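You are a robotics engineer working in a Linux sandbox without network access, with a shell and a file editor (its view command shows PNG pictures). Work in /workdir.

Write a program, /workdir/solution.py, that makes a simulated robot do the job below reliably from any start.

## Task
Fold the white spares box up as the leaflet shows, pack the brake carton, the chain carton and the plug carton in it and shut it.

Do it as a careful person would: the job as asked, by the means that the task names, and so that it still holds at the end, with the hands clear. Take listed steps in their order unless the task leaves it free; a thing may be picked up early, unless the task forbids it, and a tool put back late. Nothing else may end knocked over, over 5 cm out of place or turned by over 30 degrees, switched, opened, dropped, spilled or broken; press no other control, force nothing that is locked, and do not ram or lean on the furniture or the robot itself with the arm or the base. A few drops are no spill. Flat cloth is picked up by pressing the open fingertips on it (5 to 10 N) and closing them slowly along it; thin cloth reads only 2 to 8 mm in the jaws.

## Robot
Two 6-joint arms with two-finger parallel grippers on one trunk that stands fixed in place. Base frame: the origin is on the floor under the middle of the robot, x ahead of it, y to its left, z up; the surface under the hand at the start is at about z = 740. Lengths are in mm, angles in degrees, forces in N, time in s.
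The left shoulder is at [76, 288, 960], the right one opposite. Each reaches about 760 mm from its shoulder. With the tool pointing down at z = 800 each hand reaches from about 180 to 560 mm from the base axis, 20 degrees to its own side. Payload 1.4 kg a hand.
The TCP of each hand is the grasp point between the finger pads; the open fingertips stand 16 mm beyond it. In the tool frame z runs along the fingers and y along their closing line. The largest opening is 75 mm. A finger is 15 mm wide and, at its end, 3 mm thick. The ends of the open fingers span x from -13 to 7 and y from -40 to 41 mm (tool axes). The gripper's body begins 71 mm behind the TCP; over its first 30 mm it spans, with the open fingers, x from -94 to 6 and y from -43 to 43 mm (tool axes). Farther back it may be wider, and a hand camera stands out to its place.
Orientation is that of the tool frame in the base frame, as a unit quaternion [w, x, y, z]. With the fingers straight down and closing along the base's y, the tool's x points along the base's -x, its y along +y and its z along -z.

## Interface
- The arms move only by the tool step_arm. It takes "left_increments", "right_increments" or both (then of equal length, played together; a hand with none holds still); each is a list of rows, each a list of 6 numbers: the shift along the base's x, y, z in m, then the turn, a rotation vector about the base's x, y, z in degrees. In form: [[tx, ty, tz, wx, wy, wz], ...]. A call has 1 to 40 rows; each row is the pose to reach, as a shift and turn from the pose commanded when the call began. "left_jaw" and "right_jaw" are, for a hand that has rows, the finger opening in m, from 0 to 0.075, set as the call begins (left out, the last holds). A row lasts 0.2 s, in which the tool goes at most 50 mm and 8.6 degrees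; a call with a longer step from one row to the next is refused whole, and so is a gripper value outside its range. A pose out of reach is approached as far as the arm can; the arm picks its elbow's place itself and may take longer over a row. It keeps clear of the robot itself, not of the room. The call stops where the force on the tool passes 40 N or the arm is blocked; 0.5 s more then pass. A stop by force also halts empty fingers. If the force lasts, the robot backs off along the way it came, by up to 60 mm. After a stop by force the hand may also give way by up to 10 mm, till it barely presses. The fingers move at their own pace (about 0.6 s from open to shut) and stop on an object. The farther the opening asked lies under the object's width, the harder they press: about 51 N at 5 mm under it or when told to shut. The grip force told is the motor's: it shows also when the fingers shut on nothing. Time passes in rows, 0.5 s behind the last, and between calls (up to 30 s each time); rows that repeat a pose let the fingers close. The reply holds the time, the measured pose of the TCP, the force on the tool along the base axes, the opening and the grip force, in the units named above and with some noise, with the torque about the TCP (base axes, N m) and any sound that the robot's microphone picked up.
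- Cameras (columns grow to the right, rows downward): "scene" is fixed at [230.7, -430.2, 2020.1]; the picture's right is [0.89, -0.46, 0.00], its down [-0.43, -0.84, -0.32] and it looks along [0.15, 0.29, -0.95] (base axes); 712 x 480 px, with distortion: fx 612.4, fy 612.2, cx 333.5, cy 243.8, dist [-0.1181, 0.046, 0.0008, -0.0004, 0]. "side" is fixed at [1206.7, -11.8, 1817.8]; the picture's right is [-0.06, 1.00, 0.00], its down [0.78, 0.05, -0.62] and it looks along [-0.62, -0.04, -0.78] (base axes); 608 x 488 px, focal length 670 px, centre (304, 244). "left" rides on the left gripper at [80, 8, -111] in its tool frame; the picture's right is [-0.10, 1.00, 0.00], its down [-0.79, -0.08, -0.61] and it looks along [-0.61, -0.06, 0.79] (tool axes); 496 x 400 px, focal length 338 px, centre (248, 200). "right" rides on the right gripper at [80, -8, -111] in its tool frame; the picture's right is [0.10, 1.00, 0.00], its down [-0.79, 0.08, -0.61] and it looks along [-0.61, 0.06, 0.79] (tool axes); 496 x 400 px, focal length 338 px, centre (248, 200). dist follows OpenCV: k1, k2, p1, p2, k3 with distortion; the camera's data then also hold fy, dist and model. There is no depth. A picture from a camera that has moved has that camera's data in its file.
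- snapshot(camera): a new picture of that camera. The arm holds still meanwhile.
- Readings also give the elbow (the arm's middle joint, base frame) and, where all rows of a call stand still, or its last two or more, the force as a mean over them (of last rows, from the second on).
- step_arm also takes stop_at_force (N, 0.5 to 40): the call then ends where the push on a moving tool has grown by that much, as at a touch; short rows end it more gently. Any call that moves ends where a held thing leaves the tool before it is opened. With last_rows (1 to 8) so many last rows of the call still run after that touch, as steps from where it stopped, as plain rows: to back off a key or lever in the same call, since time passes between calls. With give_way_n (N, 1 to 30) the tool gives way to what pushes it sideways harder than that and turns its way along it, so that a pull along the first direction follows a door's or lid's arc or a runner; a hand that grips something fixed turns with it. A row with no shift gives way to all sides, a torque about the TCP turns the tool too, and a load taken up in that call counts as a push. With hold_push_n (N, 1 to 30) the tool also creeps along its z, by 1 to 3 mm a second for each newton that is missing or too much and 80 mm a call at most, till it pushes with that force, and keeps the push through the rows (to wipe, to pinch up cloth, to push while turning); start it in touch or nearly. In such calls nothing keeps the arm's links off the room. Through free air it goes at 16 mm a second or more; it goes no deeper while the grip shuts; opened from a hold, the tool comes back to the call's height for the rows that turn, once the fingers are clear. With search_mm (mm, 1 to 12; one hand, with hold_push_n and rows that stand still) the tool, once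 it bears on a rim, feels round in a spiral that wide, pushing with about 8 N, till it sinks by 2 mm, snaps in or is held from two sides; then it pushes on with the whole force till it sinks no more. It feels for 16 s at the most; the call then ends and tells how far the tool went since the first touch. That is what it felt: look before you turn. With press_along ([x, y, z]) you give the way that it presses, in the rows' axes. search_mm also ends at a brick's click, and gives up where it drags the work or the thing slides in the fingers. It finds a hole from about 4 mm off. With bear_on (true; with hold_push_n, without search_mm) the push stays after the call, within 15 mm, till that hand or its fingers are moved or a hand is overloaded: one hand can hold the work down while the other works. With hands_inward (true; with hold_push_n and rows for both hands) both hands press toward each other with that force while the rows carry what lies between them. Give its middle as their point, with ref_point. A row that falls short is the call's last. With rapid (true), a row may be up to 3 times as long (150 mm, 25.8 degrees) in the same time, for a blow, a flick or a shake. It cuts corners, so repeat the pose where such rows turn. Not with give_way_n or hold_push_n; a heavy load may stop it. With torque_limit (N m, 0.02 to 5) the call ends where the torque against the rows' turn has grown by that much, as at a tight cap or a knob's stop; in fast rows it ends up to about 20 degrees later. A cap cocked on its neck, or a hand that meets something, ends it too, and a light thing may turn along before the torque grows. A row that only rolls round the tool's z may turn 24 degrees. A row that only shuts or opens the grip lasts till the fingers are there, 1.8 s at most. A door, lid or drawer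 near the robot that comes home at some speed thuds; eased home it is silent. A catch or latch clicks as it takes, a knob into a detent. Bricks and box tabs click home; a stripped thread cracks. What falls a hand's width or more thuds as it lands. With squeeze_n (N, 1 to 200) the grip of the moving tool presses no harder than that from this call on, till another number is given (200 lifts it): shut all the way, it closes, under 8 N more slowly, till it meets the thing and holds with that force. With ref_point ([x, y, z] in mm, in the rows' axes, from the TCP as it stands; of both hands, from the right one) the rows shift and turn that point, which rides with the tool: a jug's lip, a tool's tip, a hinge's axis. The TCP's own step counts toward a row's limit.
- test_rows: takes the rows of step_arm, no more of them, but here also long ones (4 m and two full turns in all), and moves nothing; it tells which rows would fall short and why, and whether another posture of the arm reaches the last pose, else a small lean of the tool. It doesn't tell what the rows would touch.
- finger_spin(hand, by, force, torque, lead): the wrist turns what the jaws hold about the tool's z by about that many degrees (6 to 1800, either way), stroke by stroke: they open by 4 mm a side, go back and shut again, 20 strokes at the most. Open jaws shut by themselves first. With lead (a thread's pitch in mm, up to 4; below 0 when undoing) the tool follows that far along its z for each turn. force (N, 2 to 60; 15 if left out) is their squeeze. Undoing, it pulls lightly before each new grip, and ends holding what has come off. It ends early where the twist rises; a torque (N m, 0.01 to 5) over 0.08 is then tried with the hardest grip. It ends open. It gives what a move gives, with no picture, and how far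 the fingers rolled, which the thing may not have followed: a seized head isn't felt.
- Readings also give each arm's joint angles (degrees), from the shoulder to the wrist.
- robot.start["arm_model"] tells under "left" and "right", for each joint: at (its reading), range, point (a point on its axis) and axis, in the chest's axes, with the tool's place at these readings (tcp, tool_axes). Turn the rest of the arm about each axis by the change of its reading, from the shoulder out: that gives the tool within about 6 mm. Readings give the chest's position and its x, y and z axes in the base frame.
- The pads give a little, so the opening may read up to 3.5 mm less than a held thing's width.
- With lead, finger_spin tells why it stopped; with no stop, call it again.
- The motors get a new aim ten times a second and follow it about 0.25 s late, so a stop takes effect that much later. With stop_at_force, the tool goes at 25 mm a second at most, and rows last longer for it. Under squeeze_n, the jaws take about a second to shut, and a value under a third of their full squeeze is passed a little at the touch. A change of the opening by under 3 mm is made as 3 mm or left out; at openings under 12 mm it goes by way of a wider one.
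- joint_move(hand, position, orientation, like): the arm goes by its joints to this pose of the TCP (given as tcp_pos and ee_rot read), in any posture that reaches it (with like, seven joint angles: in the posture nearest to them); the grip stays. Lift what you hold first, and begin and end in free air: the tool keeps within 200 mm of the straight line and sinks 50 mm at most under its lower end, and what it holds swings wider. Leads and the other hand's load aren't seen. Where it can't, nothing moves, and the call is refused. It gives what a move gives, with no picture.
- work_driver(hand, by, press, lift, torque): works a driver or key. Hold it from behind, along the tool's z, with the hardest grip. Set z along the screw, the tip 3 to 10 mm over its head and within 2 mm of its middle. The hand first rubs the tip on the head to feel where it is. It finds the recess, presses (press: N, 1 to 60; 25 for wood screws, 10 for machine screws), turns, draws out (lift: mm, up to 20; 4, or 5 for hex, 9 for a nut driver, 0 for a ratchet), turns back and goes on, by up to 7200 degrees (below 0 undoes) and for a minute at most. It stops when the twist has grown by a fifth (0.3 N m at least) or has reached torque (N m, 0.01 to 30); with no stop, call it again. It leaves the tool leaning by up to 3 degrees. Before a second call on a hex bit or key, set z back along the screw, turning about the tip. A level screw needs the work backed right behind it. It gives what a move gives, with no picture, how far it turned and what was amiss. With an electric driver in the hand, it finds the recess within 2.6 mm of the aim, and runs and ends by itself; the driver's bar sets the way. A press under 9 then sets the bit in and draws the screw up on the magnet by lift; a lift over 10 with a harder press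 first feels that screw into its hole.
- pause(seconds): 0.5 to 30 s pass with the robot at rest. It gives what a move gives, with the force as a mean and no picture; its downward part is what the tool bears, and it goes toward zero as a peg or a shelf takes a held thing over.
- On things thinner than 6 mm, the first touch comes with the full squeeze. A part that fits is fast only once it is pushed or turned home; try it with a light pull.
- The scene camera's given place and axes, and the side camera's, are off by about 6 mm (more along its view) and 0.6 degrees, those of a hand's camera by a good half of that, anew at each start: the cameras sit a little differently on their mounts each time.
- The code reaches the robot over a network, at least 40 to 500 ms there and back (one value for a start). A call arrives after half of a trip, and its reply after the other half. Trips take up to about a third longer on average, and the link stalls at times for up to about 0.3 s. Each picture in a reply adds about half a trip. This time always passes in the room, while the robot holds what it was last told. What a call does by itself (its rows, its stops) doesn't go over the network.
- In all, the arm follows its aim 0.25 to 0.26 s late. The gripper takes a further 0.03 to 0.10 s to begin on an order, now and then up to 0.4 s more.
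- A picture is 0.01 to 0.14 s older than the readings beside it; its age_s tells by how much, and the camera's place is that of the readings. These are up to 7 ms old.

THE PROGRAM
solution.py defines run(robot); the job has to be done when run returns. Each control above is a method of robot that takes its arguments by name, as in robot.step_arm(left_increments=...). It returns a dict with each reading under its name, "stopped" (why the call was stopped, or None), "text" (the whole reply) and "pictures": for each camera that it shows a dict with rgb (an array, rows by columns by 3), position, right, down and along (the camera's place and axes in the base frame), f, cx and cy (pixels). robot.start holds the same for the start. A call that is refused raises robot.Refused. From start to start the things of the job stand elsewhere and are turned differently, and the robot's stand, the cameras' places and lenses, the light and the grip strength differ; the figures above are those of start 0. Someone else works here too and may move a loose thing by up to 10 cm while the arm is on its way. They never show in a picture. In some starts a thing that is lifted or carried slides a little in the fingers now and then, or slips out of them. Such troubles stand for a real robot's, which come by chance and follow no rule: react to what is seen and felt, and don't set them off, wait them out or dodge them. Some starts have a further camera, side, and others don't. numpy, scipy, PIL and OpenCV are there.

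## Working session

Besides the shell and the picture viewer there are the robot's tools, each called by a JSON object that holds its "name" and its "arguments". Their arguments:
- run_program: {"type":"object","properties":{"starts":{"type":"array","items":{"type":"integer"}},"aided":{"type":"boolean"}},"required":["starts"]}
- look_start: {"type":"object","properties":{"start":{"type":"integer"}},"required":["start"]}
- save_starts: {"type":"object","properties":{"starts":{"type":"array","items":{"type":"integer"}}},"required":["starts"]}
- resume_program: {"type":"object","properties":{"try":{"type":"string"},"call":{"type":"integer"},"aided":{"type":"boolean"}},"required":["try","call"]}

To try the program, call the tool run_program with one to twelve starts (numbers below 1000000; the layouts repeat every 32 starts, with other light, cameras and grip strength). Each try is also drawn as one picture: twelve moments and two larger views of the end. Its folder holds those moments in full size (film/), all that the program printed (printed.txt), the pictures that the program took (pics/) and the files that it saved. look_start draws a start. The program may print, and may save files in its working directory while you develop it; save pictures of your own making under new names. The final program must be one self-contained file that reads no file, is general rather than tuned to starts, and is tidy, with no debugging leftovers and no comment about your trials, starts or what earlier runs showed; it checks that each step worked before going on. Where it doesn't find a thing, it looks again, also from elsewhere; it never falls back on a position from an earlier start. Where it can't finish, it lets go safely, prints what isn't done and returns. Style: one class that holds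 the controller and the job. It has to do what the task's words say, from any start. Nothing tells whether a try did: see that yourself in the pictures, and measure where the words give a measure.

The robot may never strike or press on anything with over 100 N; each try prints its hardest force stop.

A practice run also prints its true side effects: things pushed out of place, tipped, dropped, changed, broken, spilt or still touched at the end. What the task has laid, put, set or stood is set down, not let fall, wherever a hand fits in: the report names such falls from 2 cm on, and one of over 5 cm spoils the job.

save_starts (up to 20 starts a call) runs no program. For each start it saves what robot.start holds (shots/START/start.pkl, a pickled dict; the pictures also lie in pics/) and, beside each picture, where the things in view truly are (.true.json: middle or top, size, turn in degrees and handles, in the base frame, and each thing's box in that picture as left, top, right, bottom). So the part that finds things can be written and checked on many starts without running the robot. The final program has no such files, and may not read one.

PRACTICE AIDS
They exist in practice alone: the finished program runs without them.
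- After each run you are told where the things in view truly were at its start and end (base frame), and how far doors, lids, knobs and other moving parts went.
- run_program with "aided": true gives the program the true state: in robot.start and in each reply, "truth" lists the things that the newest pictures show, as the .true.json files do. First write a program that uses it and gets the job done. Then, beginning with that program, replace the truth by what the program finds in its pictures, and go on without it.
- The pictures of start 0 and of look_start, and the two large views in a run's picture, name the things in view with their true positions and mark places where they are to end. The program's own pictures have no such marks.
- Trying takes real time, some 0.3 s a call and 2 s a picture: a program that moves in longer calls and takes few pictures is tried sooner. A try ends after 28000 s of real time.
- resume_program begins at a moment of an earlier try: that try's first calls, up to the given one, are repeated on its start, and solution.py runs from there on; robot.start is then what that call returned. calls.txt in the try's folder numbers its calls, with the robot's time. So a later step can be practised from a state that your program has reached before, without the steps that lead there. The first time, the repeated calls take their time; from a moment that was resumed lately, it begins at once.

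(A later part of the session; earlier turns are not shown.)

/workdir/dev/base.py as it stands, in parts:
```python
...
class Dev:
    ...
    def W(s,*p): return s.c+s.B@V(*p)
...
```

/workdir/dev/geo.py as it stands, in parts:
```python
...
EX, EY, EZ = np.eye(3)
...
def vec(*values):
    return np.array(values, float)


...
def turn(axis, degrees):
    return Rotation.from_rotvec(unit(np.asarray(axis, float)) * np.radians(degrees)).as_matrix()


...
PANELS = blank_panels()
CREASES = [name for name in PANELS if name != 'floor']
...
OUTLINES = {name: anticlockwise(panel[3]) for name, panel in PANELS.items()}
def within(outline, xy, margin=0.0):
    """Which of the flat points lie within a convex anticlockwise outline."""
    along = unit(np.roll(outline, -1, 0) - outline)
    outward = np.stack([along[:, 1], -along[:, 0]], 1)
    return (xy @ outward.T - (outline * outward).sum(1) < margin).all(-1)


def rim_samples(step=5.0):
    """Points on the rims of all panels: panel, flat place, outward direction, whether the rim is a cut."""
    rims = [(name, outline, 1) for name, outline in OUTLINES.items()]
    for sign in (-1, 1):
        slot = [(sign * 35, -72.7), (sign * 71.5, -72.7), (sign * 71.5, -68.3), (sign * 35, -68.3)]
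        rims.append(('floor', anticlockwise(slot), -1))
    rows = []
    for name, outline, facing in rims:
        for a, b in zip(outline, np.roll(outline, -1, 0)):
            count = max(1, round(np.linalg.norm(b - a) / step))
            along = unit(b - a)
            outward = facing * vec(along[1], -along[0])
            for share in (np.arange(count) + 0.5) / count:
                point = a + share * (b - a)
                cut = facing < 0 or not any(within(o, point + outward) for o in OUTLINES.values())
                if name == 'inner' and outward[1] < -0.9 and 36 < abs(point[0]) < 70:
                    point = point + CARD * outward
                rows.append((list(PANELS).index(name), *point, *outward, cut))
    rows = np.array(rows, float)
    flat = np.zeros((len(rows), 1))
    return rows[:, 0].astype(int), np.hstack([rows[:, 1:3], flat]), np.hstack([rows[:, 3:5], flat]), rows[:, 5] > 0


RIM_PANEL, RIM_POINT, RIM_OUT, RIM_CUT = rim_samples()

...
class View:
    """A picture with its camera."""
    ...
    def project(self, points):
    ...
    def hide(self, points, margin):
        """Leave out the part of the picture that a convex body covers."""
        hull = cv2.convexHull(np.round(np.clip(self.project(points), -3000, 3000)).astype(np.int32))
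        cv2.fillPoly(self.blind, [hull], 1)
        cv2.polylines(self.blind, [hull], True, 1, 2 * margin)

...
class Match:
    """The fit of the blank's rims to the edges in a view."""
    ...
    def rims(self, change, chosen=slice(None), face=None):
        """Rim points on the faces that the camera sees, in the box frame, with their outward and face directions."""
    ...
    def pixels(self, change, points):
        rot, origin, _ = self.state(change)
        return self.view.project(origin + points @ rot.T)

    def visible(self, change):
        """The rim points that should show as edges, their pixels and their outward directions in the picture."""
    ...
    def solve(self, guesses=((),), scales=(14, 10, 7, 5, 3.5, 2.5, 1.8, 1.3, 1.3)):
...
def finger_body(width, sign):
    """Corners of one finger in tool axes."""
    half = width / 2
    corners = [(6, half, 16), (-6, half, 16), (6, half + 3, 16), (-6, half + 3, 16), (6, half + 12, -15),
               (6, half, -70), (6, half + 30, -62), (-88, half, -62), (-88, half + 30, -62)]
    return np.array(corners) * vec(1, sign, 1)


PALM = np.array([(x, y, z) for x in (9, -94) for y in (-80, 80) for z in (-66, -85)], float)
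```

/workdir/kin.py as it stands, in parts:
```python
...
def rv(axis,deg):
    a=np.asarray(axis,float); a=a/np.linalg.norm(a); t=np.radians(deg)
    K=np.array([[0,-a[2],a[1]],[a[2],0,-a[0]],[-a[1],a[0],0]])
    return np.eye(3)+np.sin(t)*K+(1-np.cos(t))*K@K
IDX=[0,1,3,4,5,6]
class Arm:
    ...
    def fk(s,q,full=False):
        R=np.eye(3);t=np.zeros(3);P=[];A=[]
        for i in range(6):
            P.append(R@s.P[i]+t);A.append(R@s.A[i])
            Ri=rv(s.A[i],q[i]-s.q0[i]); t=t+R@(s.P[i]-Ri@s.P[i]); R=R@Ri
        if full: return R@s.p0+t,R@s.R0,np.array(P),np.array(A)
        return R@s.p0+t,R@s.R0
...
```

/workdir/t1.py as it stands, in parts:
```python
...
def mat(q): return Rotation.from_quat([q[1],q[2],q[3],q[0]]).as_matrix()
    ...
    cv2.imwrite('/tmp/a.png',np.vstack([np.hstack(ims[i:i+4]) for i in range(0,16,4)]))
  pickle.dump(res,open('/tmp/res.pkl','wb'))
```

View /tmp/a.png

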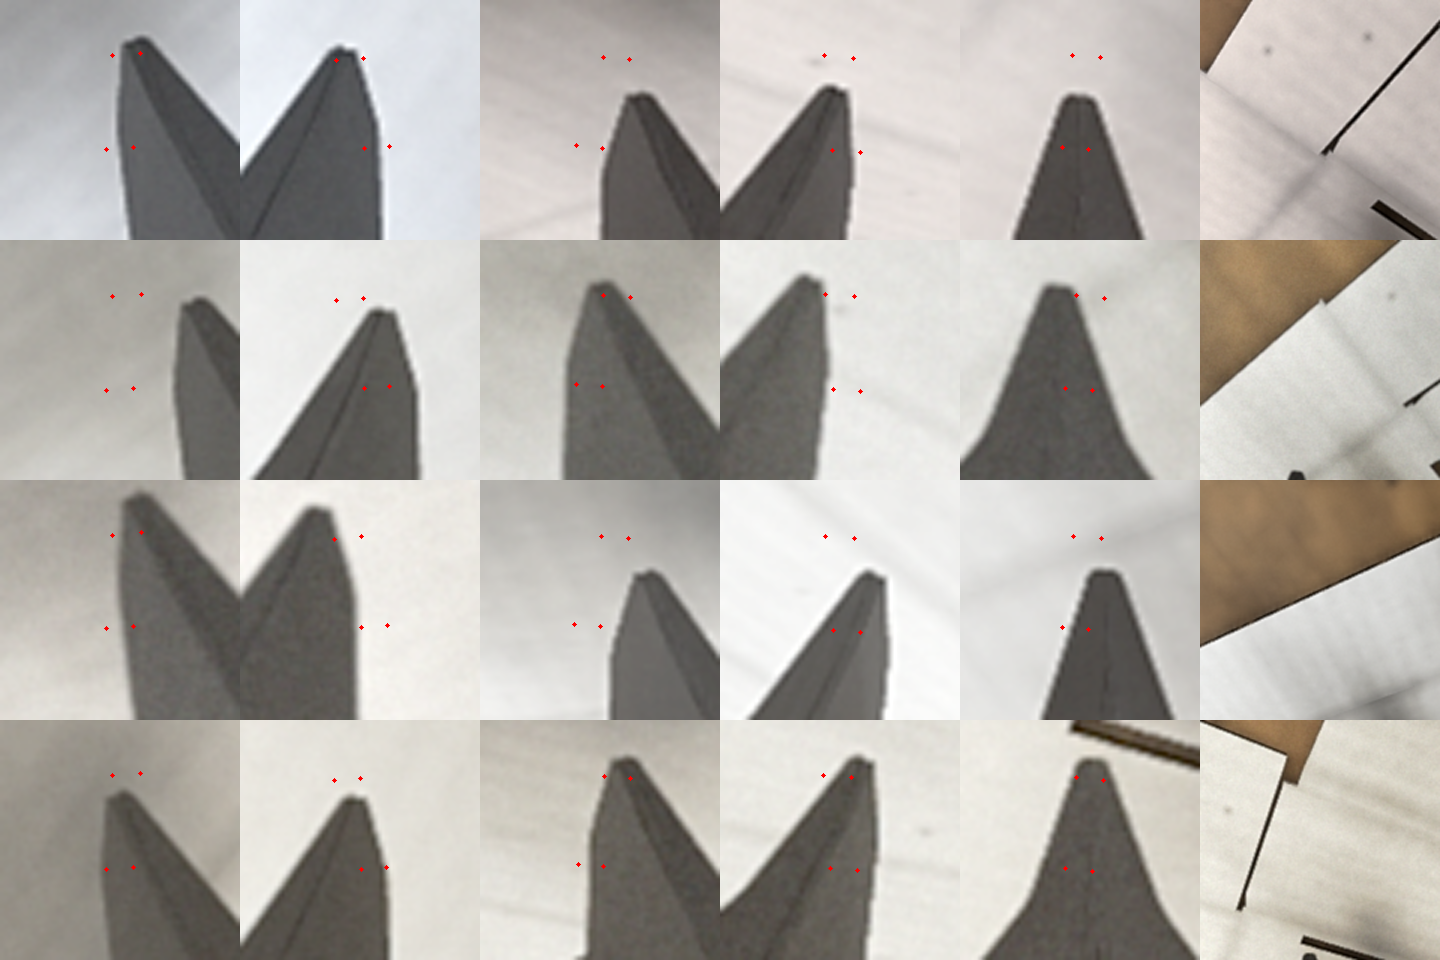

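```bash
cd /workdir; cat >> dev/geo.py <<'E'


def fingertip_pixel(view, expected):
    """The end of the dark finger that reaches up into the picture near the expected pixel, or None."""
    u, v = np.round(expected).astype(int)
    window = cv2.GaussianBlur(view.rgb[v - 35:v + 45, u - 45:u + 45].max(2), (0, 0), 0.7)
    finger, ground = np.percentile(window[-12:], 10), np.percentile(window[:20], 30)
    if ground < 1.6 * finger:
        return None
    _, labels = cv2.connectedComponents((window < finger + 0.35 * (ground - finger)).astype(np.uint8))
    counts = np.bincount(labels[-1], minlength=2)
    counts[0] = 0
    rows, columns = np.nonzero(labels == counts.argmax())
    end = rows <= rows.min() + 2
    if not counts.any() or rows.min() < 5 or np.ptp(columns[end]) > 12 or (rows <= rows.min() + 12).sum() > 260:
        return None
    return vec(u - 45 + columns[end].mean(), v - 35 + rows.min() - 0.5)


def mount_offset(view, position, rot, width):
    """How far the hand's camera sits from its given place (tool axes), judged by the open fingertips; None if unseen."""
    tips = position + np.array([(6, sign * (width / 2 + 1.5), 16) for sign in (-1, 1)]) @ rot.T
    seen = [fingertip_pixel(view, pixel) for pixel in view.project(tips)]
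    if any(pixel is None for pixel in seen):
        return None
    offset = np.zeros(3)
    for _ in range(4):
        now = view.project(tips - rot @ offset)
        slopes = np.stack([(view.project(tips - rot @ (offset + step)) - now).ravel() for step in np.eye(3)], 1)
        offset += np.linalg.lstsq(slopes, (seen - now).ravel(), rcond=None)[0]
    return offset if np.abs(seen - now).max() < 2 and np.linalg.norm(offset) < 20 else None
E
cat > t2.py <<'E'
from t1 import *
A={'left':[],'right':[]}
for S in range(32):
    st=pickle.load(open(f'shots/{S}/start.pkl','rb'))
    for h in A:
        v=View(st['pictures'][h]); R=mat(st[h+'_ee_rot']); o=mount_offset(v,vec(*st[h+'_tcp_pos']),R,st[h+'_width'])
        if o is not None: A[h].append(v.axes.T@R@o)
for h in A: a=np.array(A[h]); print(h,len(a),a.mean(0),a.std(0))
for S in (0,13,26,14):
    out,st=pickle.load(open(f'runs/023_start{S}/data.pkl','rb'))
    for h in A:
        a=[mount_offset(View(o['pic']),vec(*o['r'][h+'_tcp_pos']),mat(o['r'][h+'_ee_rot']),o['r'][h+'_width']) for o in out[1:-1] if o['h']==h]
        b=np.array([x for x in a if x is not None]); print(S,h,len(a),len(b),np.median(b,0),b.std(0))
E
python3 t2.py
```

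```text
left 31 [-0.2 -1.6  2.6] [2.4 1.7 4.8]
right 18 [0.7 0.2 0.7] [2.3 2.1 4.6]
0 left 11 9 [-3.5 -0.6  2.6] [0.3 0.3 0.2]
0 right 4 4 [-0.3 -0.8  7.9] [0.3 0.4 0.2]
13 left 11 10 [-2.9 -5.8  7.2] [0.6 0.3 0.3]
13 right 4 4 [-3.1  2.7  2.4] [0.3 0.1 0.1]
26 left 11 9 [-6.6 -0.3  5.9] [0.3 0.2 0.2]
26 right 4 4 [ 1.7 -3.9  3.6] [0.1 0.1 0.3]
14 left 11 10 [ 2.6  0.  -0.4] [0.4 0.4 0.3]
14 right 4 4 [-0.5 -1.7 -3.3] [0.2 0.1 0.5]
```

```bash
cd /workdir; python3 - <<'E'
import re
s=open('dev/geo.py').read()
s=s.replace("(width / 2 + 1.5), 16)","(width / 2 + 1.9), 16)")
s=s.replace('''                if name == 'inner' and''','''                gap = cut and facing > 0 and any(within(o, point + 5 * outward) for o in OUTLINES.values())
                if name == 'inner' and''')
s=s.replace("*outward, cut))","*outward, cut, gap))")
s=s.replace("rows[:, 5] > 0\n","rows[:, 5] > 0, rows[:, 6] > 0\n")
s=s.replace("RIM_OUT, RIM_CUT =","RIM_OUT, RIM_CUT, RIM_GAP =")
s=s.replace("> 0.08)\n        chosen","> 0.08) & ~(RIM_GAP & ((rays * out).sum(1) < 0))\n        chosen")
open('dev/geo.py','w').write(s)
E
cat > t3.py <<'E'
from t1 import *
import collections
res={}; RES=collections.defaultdict(list)
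for S in (0,13,26,14):
    out,st=pickle.load(open(f'runs/023_start{S}/data.pkl','rb')); res[S]=[]; off={}
    for h in ('left','right'):
        a=[mount_offset(View(o['pic']),vec(*o['r'][h+'_tcp_pos']),mat(o['r'][h+'_ee_rot']),o['r'][h+'_width']) for o in out[1:-1] if o['h']==h]
        off[h]=np.median([x for x in a if x is not None],0)
    for o in out[1:]:
        h=o['h']; v=View(o['pic']); p=vec(*o['r'][h+'_tcp_pos']); R=mat(o['r'][h+'_ee_rot']); v.eye=v.eye+R@off[h]
        for b in (finger_body(o['r'][h+'_width'],1),finger_body(o['r'][h+'_width'],-1),PALM): v.hide(p+b@R.T,5)
        m=Match(v,turn(EZ,o['yaw']),o['c'],dict.fromkeys(CREASES,0.),p,[4,4,4,10,10,10],{}).solve()
        if S in (0,13): print(S,h[0],o['tag'],m.found,round(m.share,2),'err',-m.change,'sd',m.doubt)
        res[S].append((h,o['r'],-m.change,m.doubt,m.share,st))
        ch,face,pix,ac=m.visible(m.change); pts,outw,_,_,fr,eye=m.rims(m.change,ch,face)
        d,i=cKDTree(np.hstack([m.edges,4*m.normals])).query(np.hstack([pix,4*ac])); miss=((m.edges[i]-pix)*ac).sum(1)
        sc=((m.pixels(m.change,pts+outw)-pix)*ac).sum(1)
        for k in range(len(ch)):
            if sc[k]>0.6: RES[(list(PANELS)[RIM_PANEL[ch[k]]].replace('left ','').replace('right ',''),round(RIM_OUT[ch[k]][0]*np.sign(RIM_POINT[ch[k]][0]),1)+0,round(RIM_OUT[ch[k]][1],1)+0,bool(((pts[k]-eye)@outw[k])<0))].append(miss[k]/sc[k] if d[k]<6 else np.nan)
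pickle.dump(res,open('/tmp/res.pkl','wb'))
for k in sorted(RES):
    a=np.array(RES[k])
    if len(a)>12: print(k[0],float(k[1]),float(k[2]),'F' if k[3] else '-',len(a),round(np.isfinite(a).mean(),1),round(np.nanmedian(a),1),end=' | ')
E
python3 t3.py 2>/dev/null
```

```text
0 l ((0, 0, 110), 0, 0, 0) 112 0.82 err [-1.6 -3.2  0.3 -3.1 -7.7 -2.3] sd [0.8 0.4 0.3 1.5 2.1 1.7]
0 l ((0, 0, 40), 0, 0, 0) 62 0.76 err [-0.9 -2.7 -0.2 -1.6 -6.9  1.2] sd [1.1 1.  0.8 1.8 1.9 4.2]
0 l ((0, 0, 50), 0, 0, 40) 141 0.91 err [ -2.3  -2.5   0.2  -5.8 -10.   -5.2] sd [0.2 0.2 0.2 0.3 0.7 0.8]
0 l ((0, 0, 50), 0, 0, -40) 81 0.74 err [-0.2 -4.   0.4 -0.4 -0.9 -3.1] sd [1.  0.4 0.8 2.2 4.6 4.5]
0 l ((0, 0, 50), 0, 35, 0) 105 0.83 err [-1.2 -2.9  0.3 -4.2 -4.8  7.9] sd [0.6 0.6 0.9 0.5 3.1 3.1]
0 l ((0, 0, 50), 0, -15, 0) 23 0.56 err [-0.1 -1.  -0.2  2.2 -7.4 -0.8] sd [2.  3.  1.7 4.6 2.8 8. ]
0 l ((0, 0, 50), 70, 0, 0) 57 0.92 err [-1.2 -3.6 -0.2 -2.4 -5.4  0. ] sd [0.4 0.7 0.5 1.3 1.4 1. ]
0 l ((0, 0, 50), -70, 0, 0) 80 0.79 err [-1.6 -3.   0.4 -2.8 -7.5  0.3] sd [0.5 0.3 0.4 1.1 1.2 1.3]
0 l ((-60, 80, 50), 0, 0, 0) 63 0.81 err [-1.1 -3.4  0.2 -1.9 -6.4 -0.5] sd [0.6 0.9 0.2 0.9 0.7 2. ]
0 l ((90, 60, 50), 0, 15, 0) 110 0.92 err [-0.7 -3.2  0.1 -1.4 -3.8  3.6] sd [0.3 0.2 0.2 1.  0.7 1. ]
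0 l ((0, 0, 40), 0, 0, 0) 61 0.75 err [-1.  -2.7 -0.1 -1.4 -6.3  1. ] sd [1.1 0.9 0.8 1.8 1.9 4.2]
0 r ((0, -30, 110), 0, 30, 0) 163 0.9 err [ 0.8  0.3 -2.  -4.3 -1.   0.7] sd [0.2 0.2 0.2 0.8 0.9 0.7]
0 r ((0, -30, 40), 0, 30, 0) 131 0.87 err [ 0.7  0.3 -2.1 -4.4 -1.8  1. ] sd [0.2 0.1 0.2 0.4 0.6 0.7]
0 r ((0, -30, 60), 0, 45, 0) 153 0.88 err [ 1.   0.8 -1.5 -5.1 -2.9  1.6] sd [0.2 0.1 0.3 0.7 0.7 0.7]
0 r ((-40, -110, 50), 0, 10, 0) 117 0.84 err [ 0.5 -0.6 -2.4 -3.3 -0.1 -1.3] sd [0.3 0.3 0.2 0.7 0.3 1.3]
0 r shut 190 0.94 err [ 0.3 -0.6 -2.4 -3.6 -0.6 -0.7] sd [0.2 0.1 0.1 0.4 0.3 0.9]
13 l ((0, 0, 110), 0, 0, 0) 120 0.83 err [ 0.5 -1.  -4.7  1.4 -1.4 -0.1] sd [0.5 0.3 0.3 1.  1.9 0.7]
13 l ((0, 0, 40), 0, 0, 0) 52 0.76 err [ 0.2 -1.1 -4.6  0.5 -0.4 -0.7] sd [1.2 0.8 0.7 1.5 1.6 4.4]
13 l ((0, 0, 50), 0, 0, 40) 109 0.93 err [ 1.3  1.2 -4.2  0.5 -3.5  1.3] sd [0.2 0.2 0.2 0.4 0.8 0.9]
13 l ((0, 0, 50), 0, 0, -40) 94 0.78 err [-0.4 -3.3 -3.8  1.5  0.6 -5. ] sd [0.7 0.3 0.4 1.3 1.3 1.8]
13 l ((0, 0, 50), 0, 35, 0) 104 0.87 err [ 2.4 -1.8 -3.8 -1.2  0.7  0.8] sd [0.4 0.4 0.6 0.5 2.4 1.9]
13 l ((0, 0, 50), 0, -15, 0) 29 0.67 err [-0.5 -0.4 -5.1  2.3 -2.1 -1.8] sd [0.7 1.8 0.5 2.6 1.7 1.1]
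13 l ((0, 0, 50), 70, 0, 0) 82 0.95 err [ 0.5 -0.9 -5.1 -4.1  0.1 -1. ] sd [0.3 0.4 0.3 0.8 1.  0.8]
13 l ((0, 0, 50), -70, 0, 0) 51 0.73 err [ 0.3 -0.6 -4.5  3.1 -3.1 -0. ] sd [0.9 0.5 0.6 1.9 1.6 2.3]
13 l ((-60, 80, 50), 0, 0, 0) 71 0.93 err [ 0.1 -0.2 -5.2  2.2  1.8 -0.2] sd [0.5 2.2 0.2 2.1 0.8 1.3]
13 l ((90, 60, 50), 0, 15, 0) 101 0.87 err [ 1.8 -0.7 -4.7 -0.8 -1.9  1.8] sd [0.3 0.2 0.3 1.  1.  1.2]
13 l ((0, 0, 40), 0, 0, 0) 53 0.78 err [ 0.4 -1.1 -4.7  0.6 -1.  -0.5] sd [1.2 0.8 0.7 1.5 1.6 4.3]
13 r ((0, -30, 110), 0, 30, 0) 137 0.86 err [ -3.7   3.    0.5   3.2 -12.2  -8.8] sd [0.2 0.2 0.3 0.8 1.  0.8]
13 r ((0, -30, 40), 0, 30, 0) 106 0.84 err [ -3.8   3.    0.5   3.6 -12.4  -8.7] sd [0.2 0.2 0.2 0.3 0.6 0.8]
13 r ((0, -30, 60), 0, 45, 0) 125 0.86 err [ -4.1   2.9   0.6   4.9 -10.3 -13.8] sd [0.2 0.1 0.2 0.3 0.8 0.7]
13 r ((-40, -110, 50), 0, 10, 0) 51 0.75 err [ -3.1   3.8   0.7   2.2 -10.7  -4.1] sd [0.5 1.9 0.7 2.8 0.7 2.4]
13 r shut 143 0.81 err [ -3.3   3.2   0.5   1.8 -11.3  -3.3] sd [0.2 0.3 0.2 0.6 0.3 1. ]
back 0.0 1.0 - 50 1.0 0.3 | back 1.0 0.0 - 511 0.5 0.2 | back ear -1.0 0.0 - 125 0.9 0.2 | back ear -1.0 0.0 F 39 1.0 0.6 | back ear 0.0 1.0 - 248 1.0 0.4 | back ear 0.9 0.5 - 116 1.0 -0.2 | back ear 1.0 0.0 - 146 1.0 -0.2 | back ear 1.0 0.0 F 42 1.0 -0.2 | flap 1.0 0.2 - 94 1.0 0.6 | floor -1.0 0.0 - 13 1.0 0.2 | floor -1.0 0.0 F 50 0.9 0.6 | floor 0.0 -1.0 - 243 1.0 0.1 | floor 0.0 -1.0 F 240 1.0 0.1 | floor 0.0 1.0 - 202 1.0 0.1 | floor 0.0 1.0 F 266 0.9 0.1 | floor 1.0 0.0 - 145 0.5 0.2 | floor 1.0 0.0 F 26 1.0 0.3 | front 0.0 -1.0 - 14 0.9 1.3 | front 1.0 0.0 - 217 0.1 0.5 | front ear -1.0 0.0 - 120 0.6 0.2 | front ear -1.0 0.0 F 13 0.8 0.9 | front ear 0.0 -1.0 - 57 0.9 0.1 | front ear 0.9 -0.4 - 26 0.8 -0.0 | front ear 1.0 0.0 - 120 0.9 -0.1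 | front ear 1.0 0.0 F 31 1.0 -0.3 | inner 0.0 -1.0 - 39 0.8 -0.0 | inner 1.0 -0.1 - 29 0.8 0.3 | inner 1.0 -0.1 F 17 1.0 0.5 | lid 1.0 0.0 - 71 0.9 0.0 | lid 1.0 0.0 F 29 0.8 0.9 | side 0.0 -1.0 - 41 0.2 1.1 | side 0.0 -1.0 F 27 0.2 1.5 | side 0.0 1.0 - 82 0.4 0.1 | side 1.0 0.0 - 525 1.0 0.1 | side 1.0 0.0 F 223 1.0 0.1 | wing 0.3 -1.0 F 103 1.0 0.6 | wing 0.4 0.9 - 14 1.0 0.4 | wing 0.6 -0.8 F 105 1.0 0.6 | wing 0.8 -0.7 - 38 0.9 0.2 | wing 0.8 -0.7 F 74 1.0 0.6 | wing 0.8 -0.5 - 89 1.0 0.4 | wing 0.8 -0.5 F 60 1.0 0.5 | wing 0.9 -0.4 - 69 1.0 0.2 | wing 0.9 -0.4 F 42 1.0 0.3 | wing 1.0 0.0 - 198 1.0 -0.2 | wing 1.0 0.0 F 28 1.0 -0.3 | 
```

```bash
cd /workdir; cat > t4.py <<'E'
import pickle,numpy as np
from kin import *
np.set_printoptions(precision=1,suppress=True,linewidth=200)
res=pickle.load(open('/tmp/res.pkl','rb'))
for S,L in res.items():
  for h in ('left','right'):
    for mode in (0,1):
      if h=='right' and mode: continue
      A=[];b=[];W=[]
      for hh,r,e,d,sh,st in L:
        if hh!=h: continue
        arm=Arm(st,h); p,R,P,Ax=arm.fk(np.array(r[h+'_joint angles'])[IDX],True)
        J=np.r_[Ax.T,np.radians(np.cross(Ax,p-P).T)]
        M=[(0.6,(P[1]+P[2])/2,1),(0.8,(P[2]+P[3])/2,2),(0.45,P[3],2),(0.4,P[4],3),(0.4,P[5],4),(0.7,P[5]+0.5*(p-P[5]),5)]
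        tau=np.array([sum(np.cross(c-P[i],[0,0,-9.81*m])@Ax[i] for m,c,k in M if k>=i)/1000 for i in range(6)])
        ex=np.zeros((6,4)); ex[3:,:3]=np.eye(3); ex[2,3]=1
        A.append(np.c_[J,J*tau*mode,ex]); b.append(e); W.append(1/np.hypot(d,[.1,.1,.1,.4,.4,.4]))
      A=np.vstack(A);b=np.concatenate(b);W=np.concatenate(W); pr=np.r_[[3]*6,[.01,.3,.3,1,1,1],.7,.7,.5,.3]
      x=np.linalg.solve((A*W[:,None]**2).T@A+np.diag(pr**-2.),A.T@(b*W*W)); rr=(b-A@x)
      print(S,h,mode,'dq',x[:6],'c',x[7:12],'ex',x[12:],'chi',round(np.sqrt(np.mean((rr*W)**2)),2),'rms',np.sqrt((rr**2*W**2).reshape(-1,6).sum(0)/(W**2).reshape(-1,6).sum(0)))
E
python3 t4.py
```

```text
0 left 0 dq [ 1.  -1.7  2.8 -4.3  0.5  0.4] c [0. 0. 0. 0. 0.] ex [-3.   0.4  0.   0.7] chi 1.2 rms [0.3 0.4 0.2 1.4 2.3 2. ]
0 left 1 dq [ 1.1 -4.4  2.9 -4.4  0.8  0.6] c [0.2 0.1 0.3 1.9 0.7] ex [-1.9 -0.2 -0.   0.6] chi 0.96 rms [0.4 0.3 0.2 0.9 1.8 1.3]
0 right 0 dq [ 0.3 -1.   1.7 -1.2  0.6  2.5] c [0. 0. 0. 0. 0.] ex [ 0.   0.1  0.1 -0. ] chi 0.74 rms [0.2 0.1 0.2 0.3 0.7 0.6]
13 left 0 dq [ 0.9 -0.4  0.8 -1.   0.8 -4.1] c [0. 0. 0. 0. 0.] ex [ 0.2 -0.   0.1 -0. ] chi 0.67 rms [0.2 0.2 0.2 0.9 1.1 0.9]
13 left 1 dq [ 0.9 -0.8  0.6 -0.8  0.8 -4.1] c [ 0.  -0.   0.6  0.5 -0.1] ex [ 0.   0.2 -0.  -0. ] chi 0.49 rms [0.1 0.1 0.2 0.6 0.8 0.6]
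13 right 0 dq [-1.2  2.6 -3.8  5.9 -0.6 -1.4] c [0. 0. 0. 0. 0.] ex [0.6 0.3 0.2 0.2] chi 0.87 rms [0.1 0.2 0.1 0.9 0.8 0.8]
26 left 0 dq [ 0.5 -1.8  2.8 -3.9 -0.1  2.2] c [0. 0. 0. 0. 0.] ex [-1.8  1.1  0.4  0.1] chi 0.86 rms [0.1 0.2 0.2 1.2 1.  1.4]
26 left 1 dq [ 0.6 -3.5  3.2 -3.8  0.   2.3] c [ 0.2 -0.   0.2  1.5  0.4] ex [-0.8  0.7 -0.  -0.1] chi 0.64 rms [0.2 0.2 0.2 0.7 0.7 0.8]
26 right 0 dq [-0.1  0.8 -0.9  1.8  0.9 -1. ] c [0. 0. 0. 0. 0.] ex [-0.   0.3  0.  -0.1] chi 0.66 rms [0.2 0.1 0.2 0.1 0.8 0.6]
14 left 0 dq [-1.2  4.4 -6.3  7.8  1.2 -0.4] c [0. 0. 0. 0. 0.] ex [ 2.7 -1.3 -0.  -0.2] chi 1.63 rms [0.5 0.9 0.2 3.3 2.9 2.1]
14 left 1 dq [-1.3  5.9 -5.9  7.9  0.7 -0.6] c [-0.1 -0.1  0.7 -2.5 -0.4] ex [ 1.9 -0.8  0.1 -0. ] chi 1.42 rms [0.7 0.9 0.3 2.  2.5 1.7]
14 right 0 dq [-0.4 -0.1  0.9 -0.2  0.   2.8] c [0. 0. 0. 0. 0.] ex [ 0.2 -0.2 -0.1  0.1] chi 0.68 rms [0.1 0.1 0.2 0.7 0.3 0.6]
```

```bash
cd /workdir; cat > t4.py <<'E'
import pickle,numpy as np
from kin import *
from scipy.optimize import least_squares
np.set_printoptions(precision=1,suppress=True,linewidth=200)
res=pickle.load(open('/tmp/res.pkl','rb'))
for S,L in res.items():
  for h in ('left',):
    arm=Arm(L[0][5],h)
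    for name,pr in (('joints',[3]*6+[.01]*5+[.01]*9),('j+sag',[3]*6+[.3,.3,1,1,1]+[.01]*9),('w+arm shift',[.5,.5,.5,4,4,4]+[.3,.3,1,1,1]+[20]*3+[.01]*6),('w+world',[.5,.5,.5,4,4,4]+[.3,.3,1,1,1]+[.01]*3+[20]*3+[.01]*3),('w+tool',[.5,.5,.5,4,4,4]+[.3,.3,1,1,1]+[.01]*6+[20]*3),('all',[3]*6+[.3,.3,1,1,1]+[10]*9)):
      pr=np.r_[pr,.4,.4,.4,.3]
      def f(x,raw=False):
        o=[]
        for hh,r,e,d,sh,st in L:
          if hh!=h: continue
          q=np.array(r[h+'_joint angles'])[IDX]; p,R,P,Ax=arm.fk(q,True)
          M=[(0.6,(P[1]+P[2])/2,1),(0.8,(P[2]+P[3])/2,2),(0.45,P[3],2),(0.4,P[4],3),(0.4,P[5],4),(0.7,P[5]+0.5*(p-P[5]),5)]
          tau=np.array([sum(np.cross(c-P[i],[0,0,-9.81*m])@Ax[i] for m,c,k in M if k>=i)/1000 for i in range(6)])
          p2,R2=arm.fk(q+x[:6]+np.r_[0,x[6:11]]*tau)
          p2=p2+rv([0,0,1],-q[0])@x[11:14]+x[14:17]+R@x[17:20]+x[20:23]
          Rt=Rot.from_rotvec(e[:3],degrees=True).as_matrix()
          rr=np.r_[Rot.from_matrix(R2@R.T).as_rotvec(degrees=True)+[0,0,x[23]]-e[:3],p2-p-Rt@e[3:]]
          o.append(rr if raw else rr/np.hypot(d,[.1,.1,.1,.4,.4,.4]))
        return np.array(o) if raw else np.r_[np.ravel(o),x/pr]
      s=least_squares(f,np.zeros(24),x_scale=pr); x=s.x
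      print(S,name,'dq',x[:6],'c',x[6:11],'sh',x[11:20][pr[11:20]>1],'cost',round(2*s.cost,1))
E
python3 t4.py
```

```text
0 joints dq [ 1.2 -2.1  3.3 -4.6  0.5  0.5] c [0. 0. 0. 0. 0.] sh [] cost 131.7
0 j+sag dq [ 1.2 -4.5  2.9 -4.5  0.9  0.6] c [0.2 0.1 0.3 2.  0.7] sh [] cost 86.3
0 w+arm shift dq [ 0.  -0.3  0.  -3.8  0.9 -0.1] c [-0.   0.2  0.6  1.4  0.3] sh [-8.4 -8.4  1.6] cost 64.4
0 w+world dq [-0.3 -0.1  0.1 -3.6  0.6 -0.3] c [ 0.  -0.   0.5  0.3  0.2] sh [-15.6  -1.9   2. ] cost 22.0
0 w+tool dq [ 0.8 -0.5  0.4 -5.5  0.7  0.3] c [-0.1  0.6 -0.8  0.8  0.7] sh [ 0.6 -1.6 -6.6] cost 76.2
0 all dq [-0.4 -0.7  0.2 -3.   0.6 -0.3] c [ 0.  -0.1  0.3  0.2  0.3] sh [ -5.    0.1  -2.4 -11.8  -4.4  -2.4  -0.6  -0.6  -3.5] cost 19.1
13 joints dq [ 0.9 -0.4  0.8 -1.   0.8 -4.1] c [-0.  0.  0.  0.  0.] sh [] cost 31.8
13 j+sag dq [ 0.9 -0.8  0.6 -0.9  0.8 -4.1] c [ 0.  -0.   0.5  0.6 -0.1] sh [] cost 18.8
13 w+arm shift dq [ 0.9 -0.1  0.1 -0.9  0.8 -4.1] c [ 0.   0.   0.5  0.6 -0.2] sh [-1.1  0.3  0.9] cost 21.1
13 w+world dq [ 0.8 -0.1  0.  -0.8  0.8 -4.2] c [ 0.   0.   0.5  0.4 -0.2] sh [-1.5  0.3  0.7] cost 20.6
13 w+tool dq [ 0.8 -0.1  0.1 -1.1  0.8 -4.1] c [-0.   0.1  0.3  0.3 -0.1] sh [-0.2  0.4 -1.6] cost 19.4
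13 all dq [ 1.1 -0.6  0.  -0.4  0.8 -4. ] c [ 0.  -0.   0.4  0.3 -0.1] sh [-3.4  1.  -1.9  1.7 -0.1 -1.9 -0.6  0.6 -2.5] cost 15.0
26 joints dq [ 0.6 -2.1  3.2 -4.  -0.   2.2] c [ 0.  0. -0.  0.  0.] sh [] cost 63.5
26 j+sag dq [ 0.6 -3.7  3.4 -3.9  0.1  2.3] c [ 0.2 -0.   0.3  1.5  0.4] sh [] cost 36.4
26 w+arm shift dq [ 0.3 -0.1  0.1 -3.5  0.1  2.1] c [-0.   0.1  0.3  1.2  0.2] sh [-9.6 -1.6  2.8] cost 26.9
26 w+world dq [ 0.4 -0.1  0.2 -3.6  0.   2.1] c [-0.   0.1  0.2  0.3  0.2] sh [-7.7  4.3  3.3] cost 21.3
26 w+tool dq [ 0.4 -0.9  0.8 -4.4 -0.   2.2] c [-0.   0.4 -0.5  0.6  0.3] sh [ 0.3 -0.4 -4.4] cost 55.6
26 all dq [ 0.5 -0.4  0.1 -2.9  0.   2.1] c [0.  0.  0.1 0.2 0.2] sh [-6.9  0.2 -1.2 -3.7  2.3 -1.2 -1.1 -0.3 -2.8] cost 16.5
14 joints dq [-1.2  4.9 -7.1  8.1  1.3 -0.4] c [-0.  0.  0. -0. -0.] sh [] cost 222.0
14 j+sag dq [-1.3  6.5 -6.5  8.1  0.8 -0.6] c [-0.2 -0.1  0.9 -2.7 -0.4] sh [] cost 171.2
14 w+arm shift dq [-0.6  0.  -0.1  5.   0.6 -0. ] c [ 0.1 -0.1  0.3 -2.4 -0. ] sh [17.8  5.   2.3] cost 143.9
14 w+world dq [-0.4 -0.   0.1  5.   1.1  0.1] c [ 0.1  0.1  0.2 -0.1  0.2] sh [23.  -4.9  0.9] cost 61.2
14 w+tool dq [-0.6 -0.  -0.6  7.3  1.1 -0.1] c [ 0.2 -0.5  1.3 -0.6  0.1] sh [-13.3   2.6   6.6] cost 106.0
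14 all dq [-0.5 -0.6  0.5  4.9  1.1  0.1] c [0.1 0.  0.2 0.  0.2] sh [ 0.4  1.6  1.1 17.9 -5.6  1.1 -3.8  0.   1.6] cost 61.4
```

```bash
cd /workdir && ls && ls dev
```

```text
blank_med.npy
dev
kin.py
lib0.py
mk.sh
mont.py
ortho.py
pics
pr.sh
runs
shots
solution.py
start0
t1.py
t2.py
t3.py
t4.py
base.py
e1.py
e2.py
e3.py
e4.py
e5.py
geo.py
```

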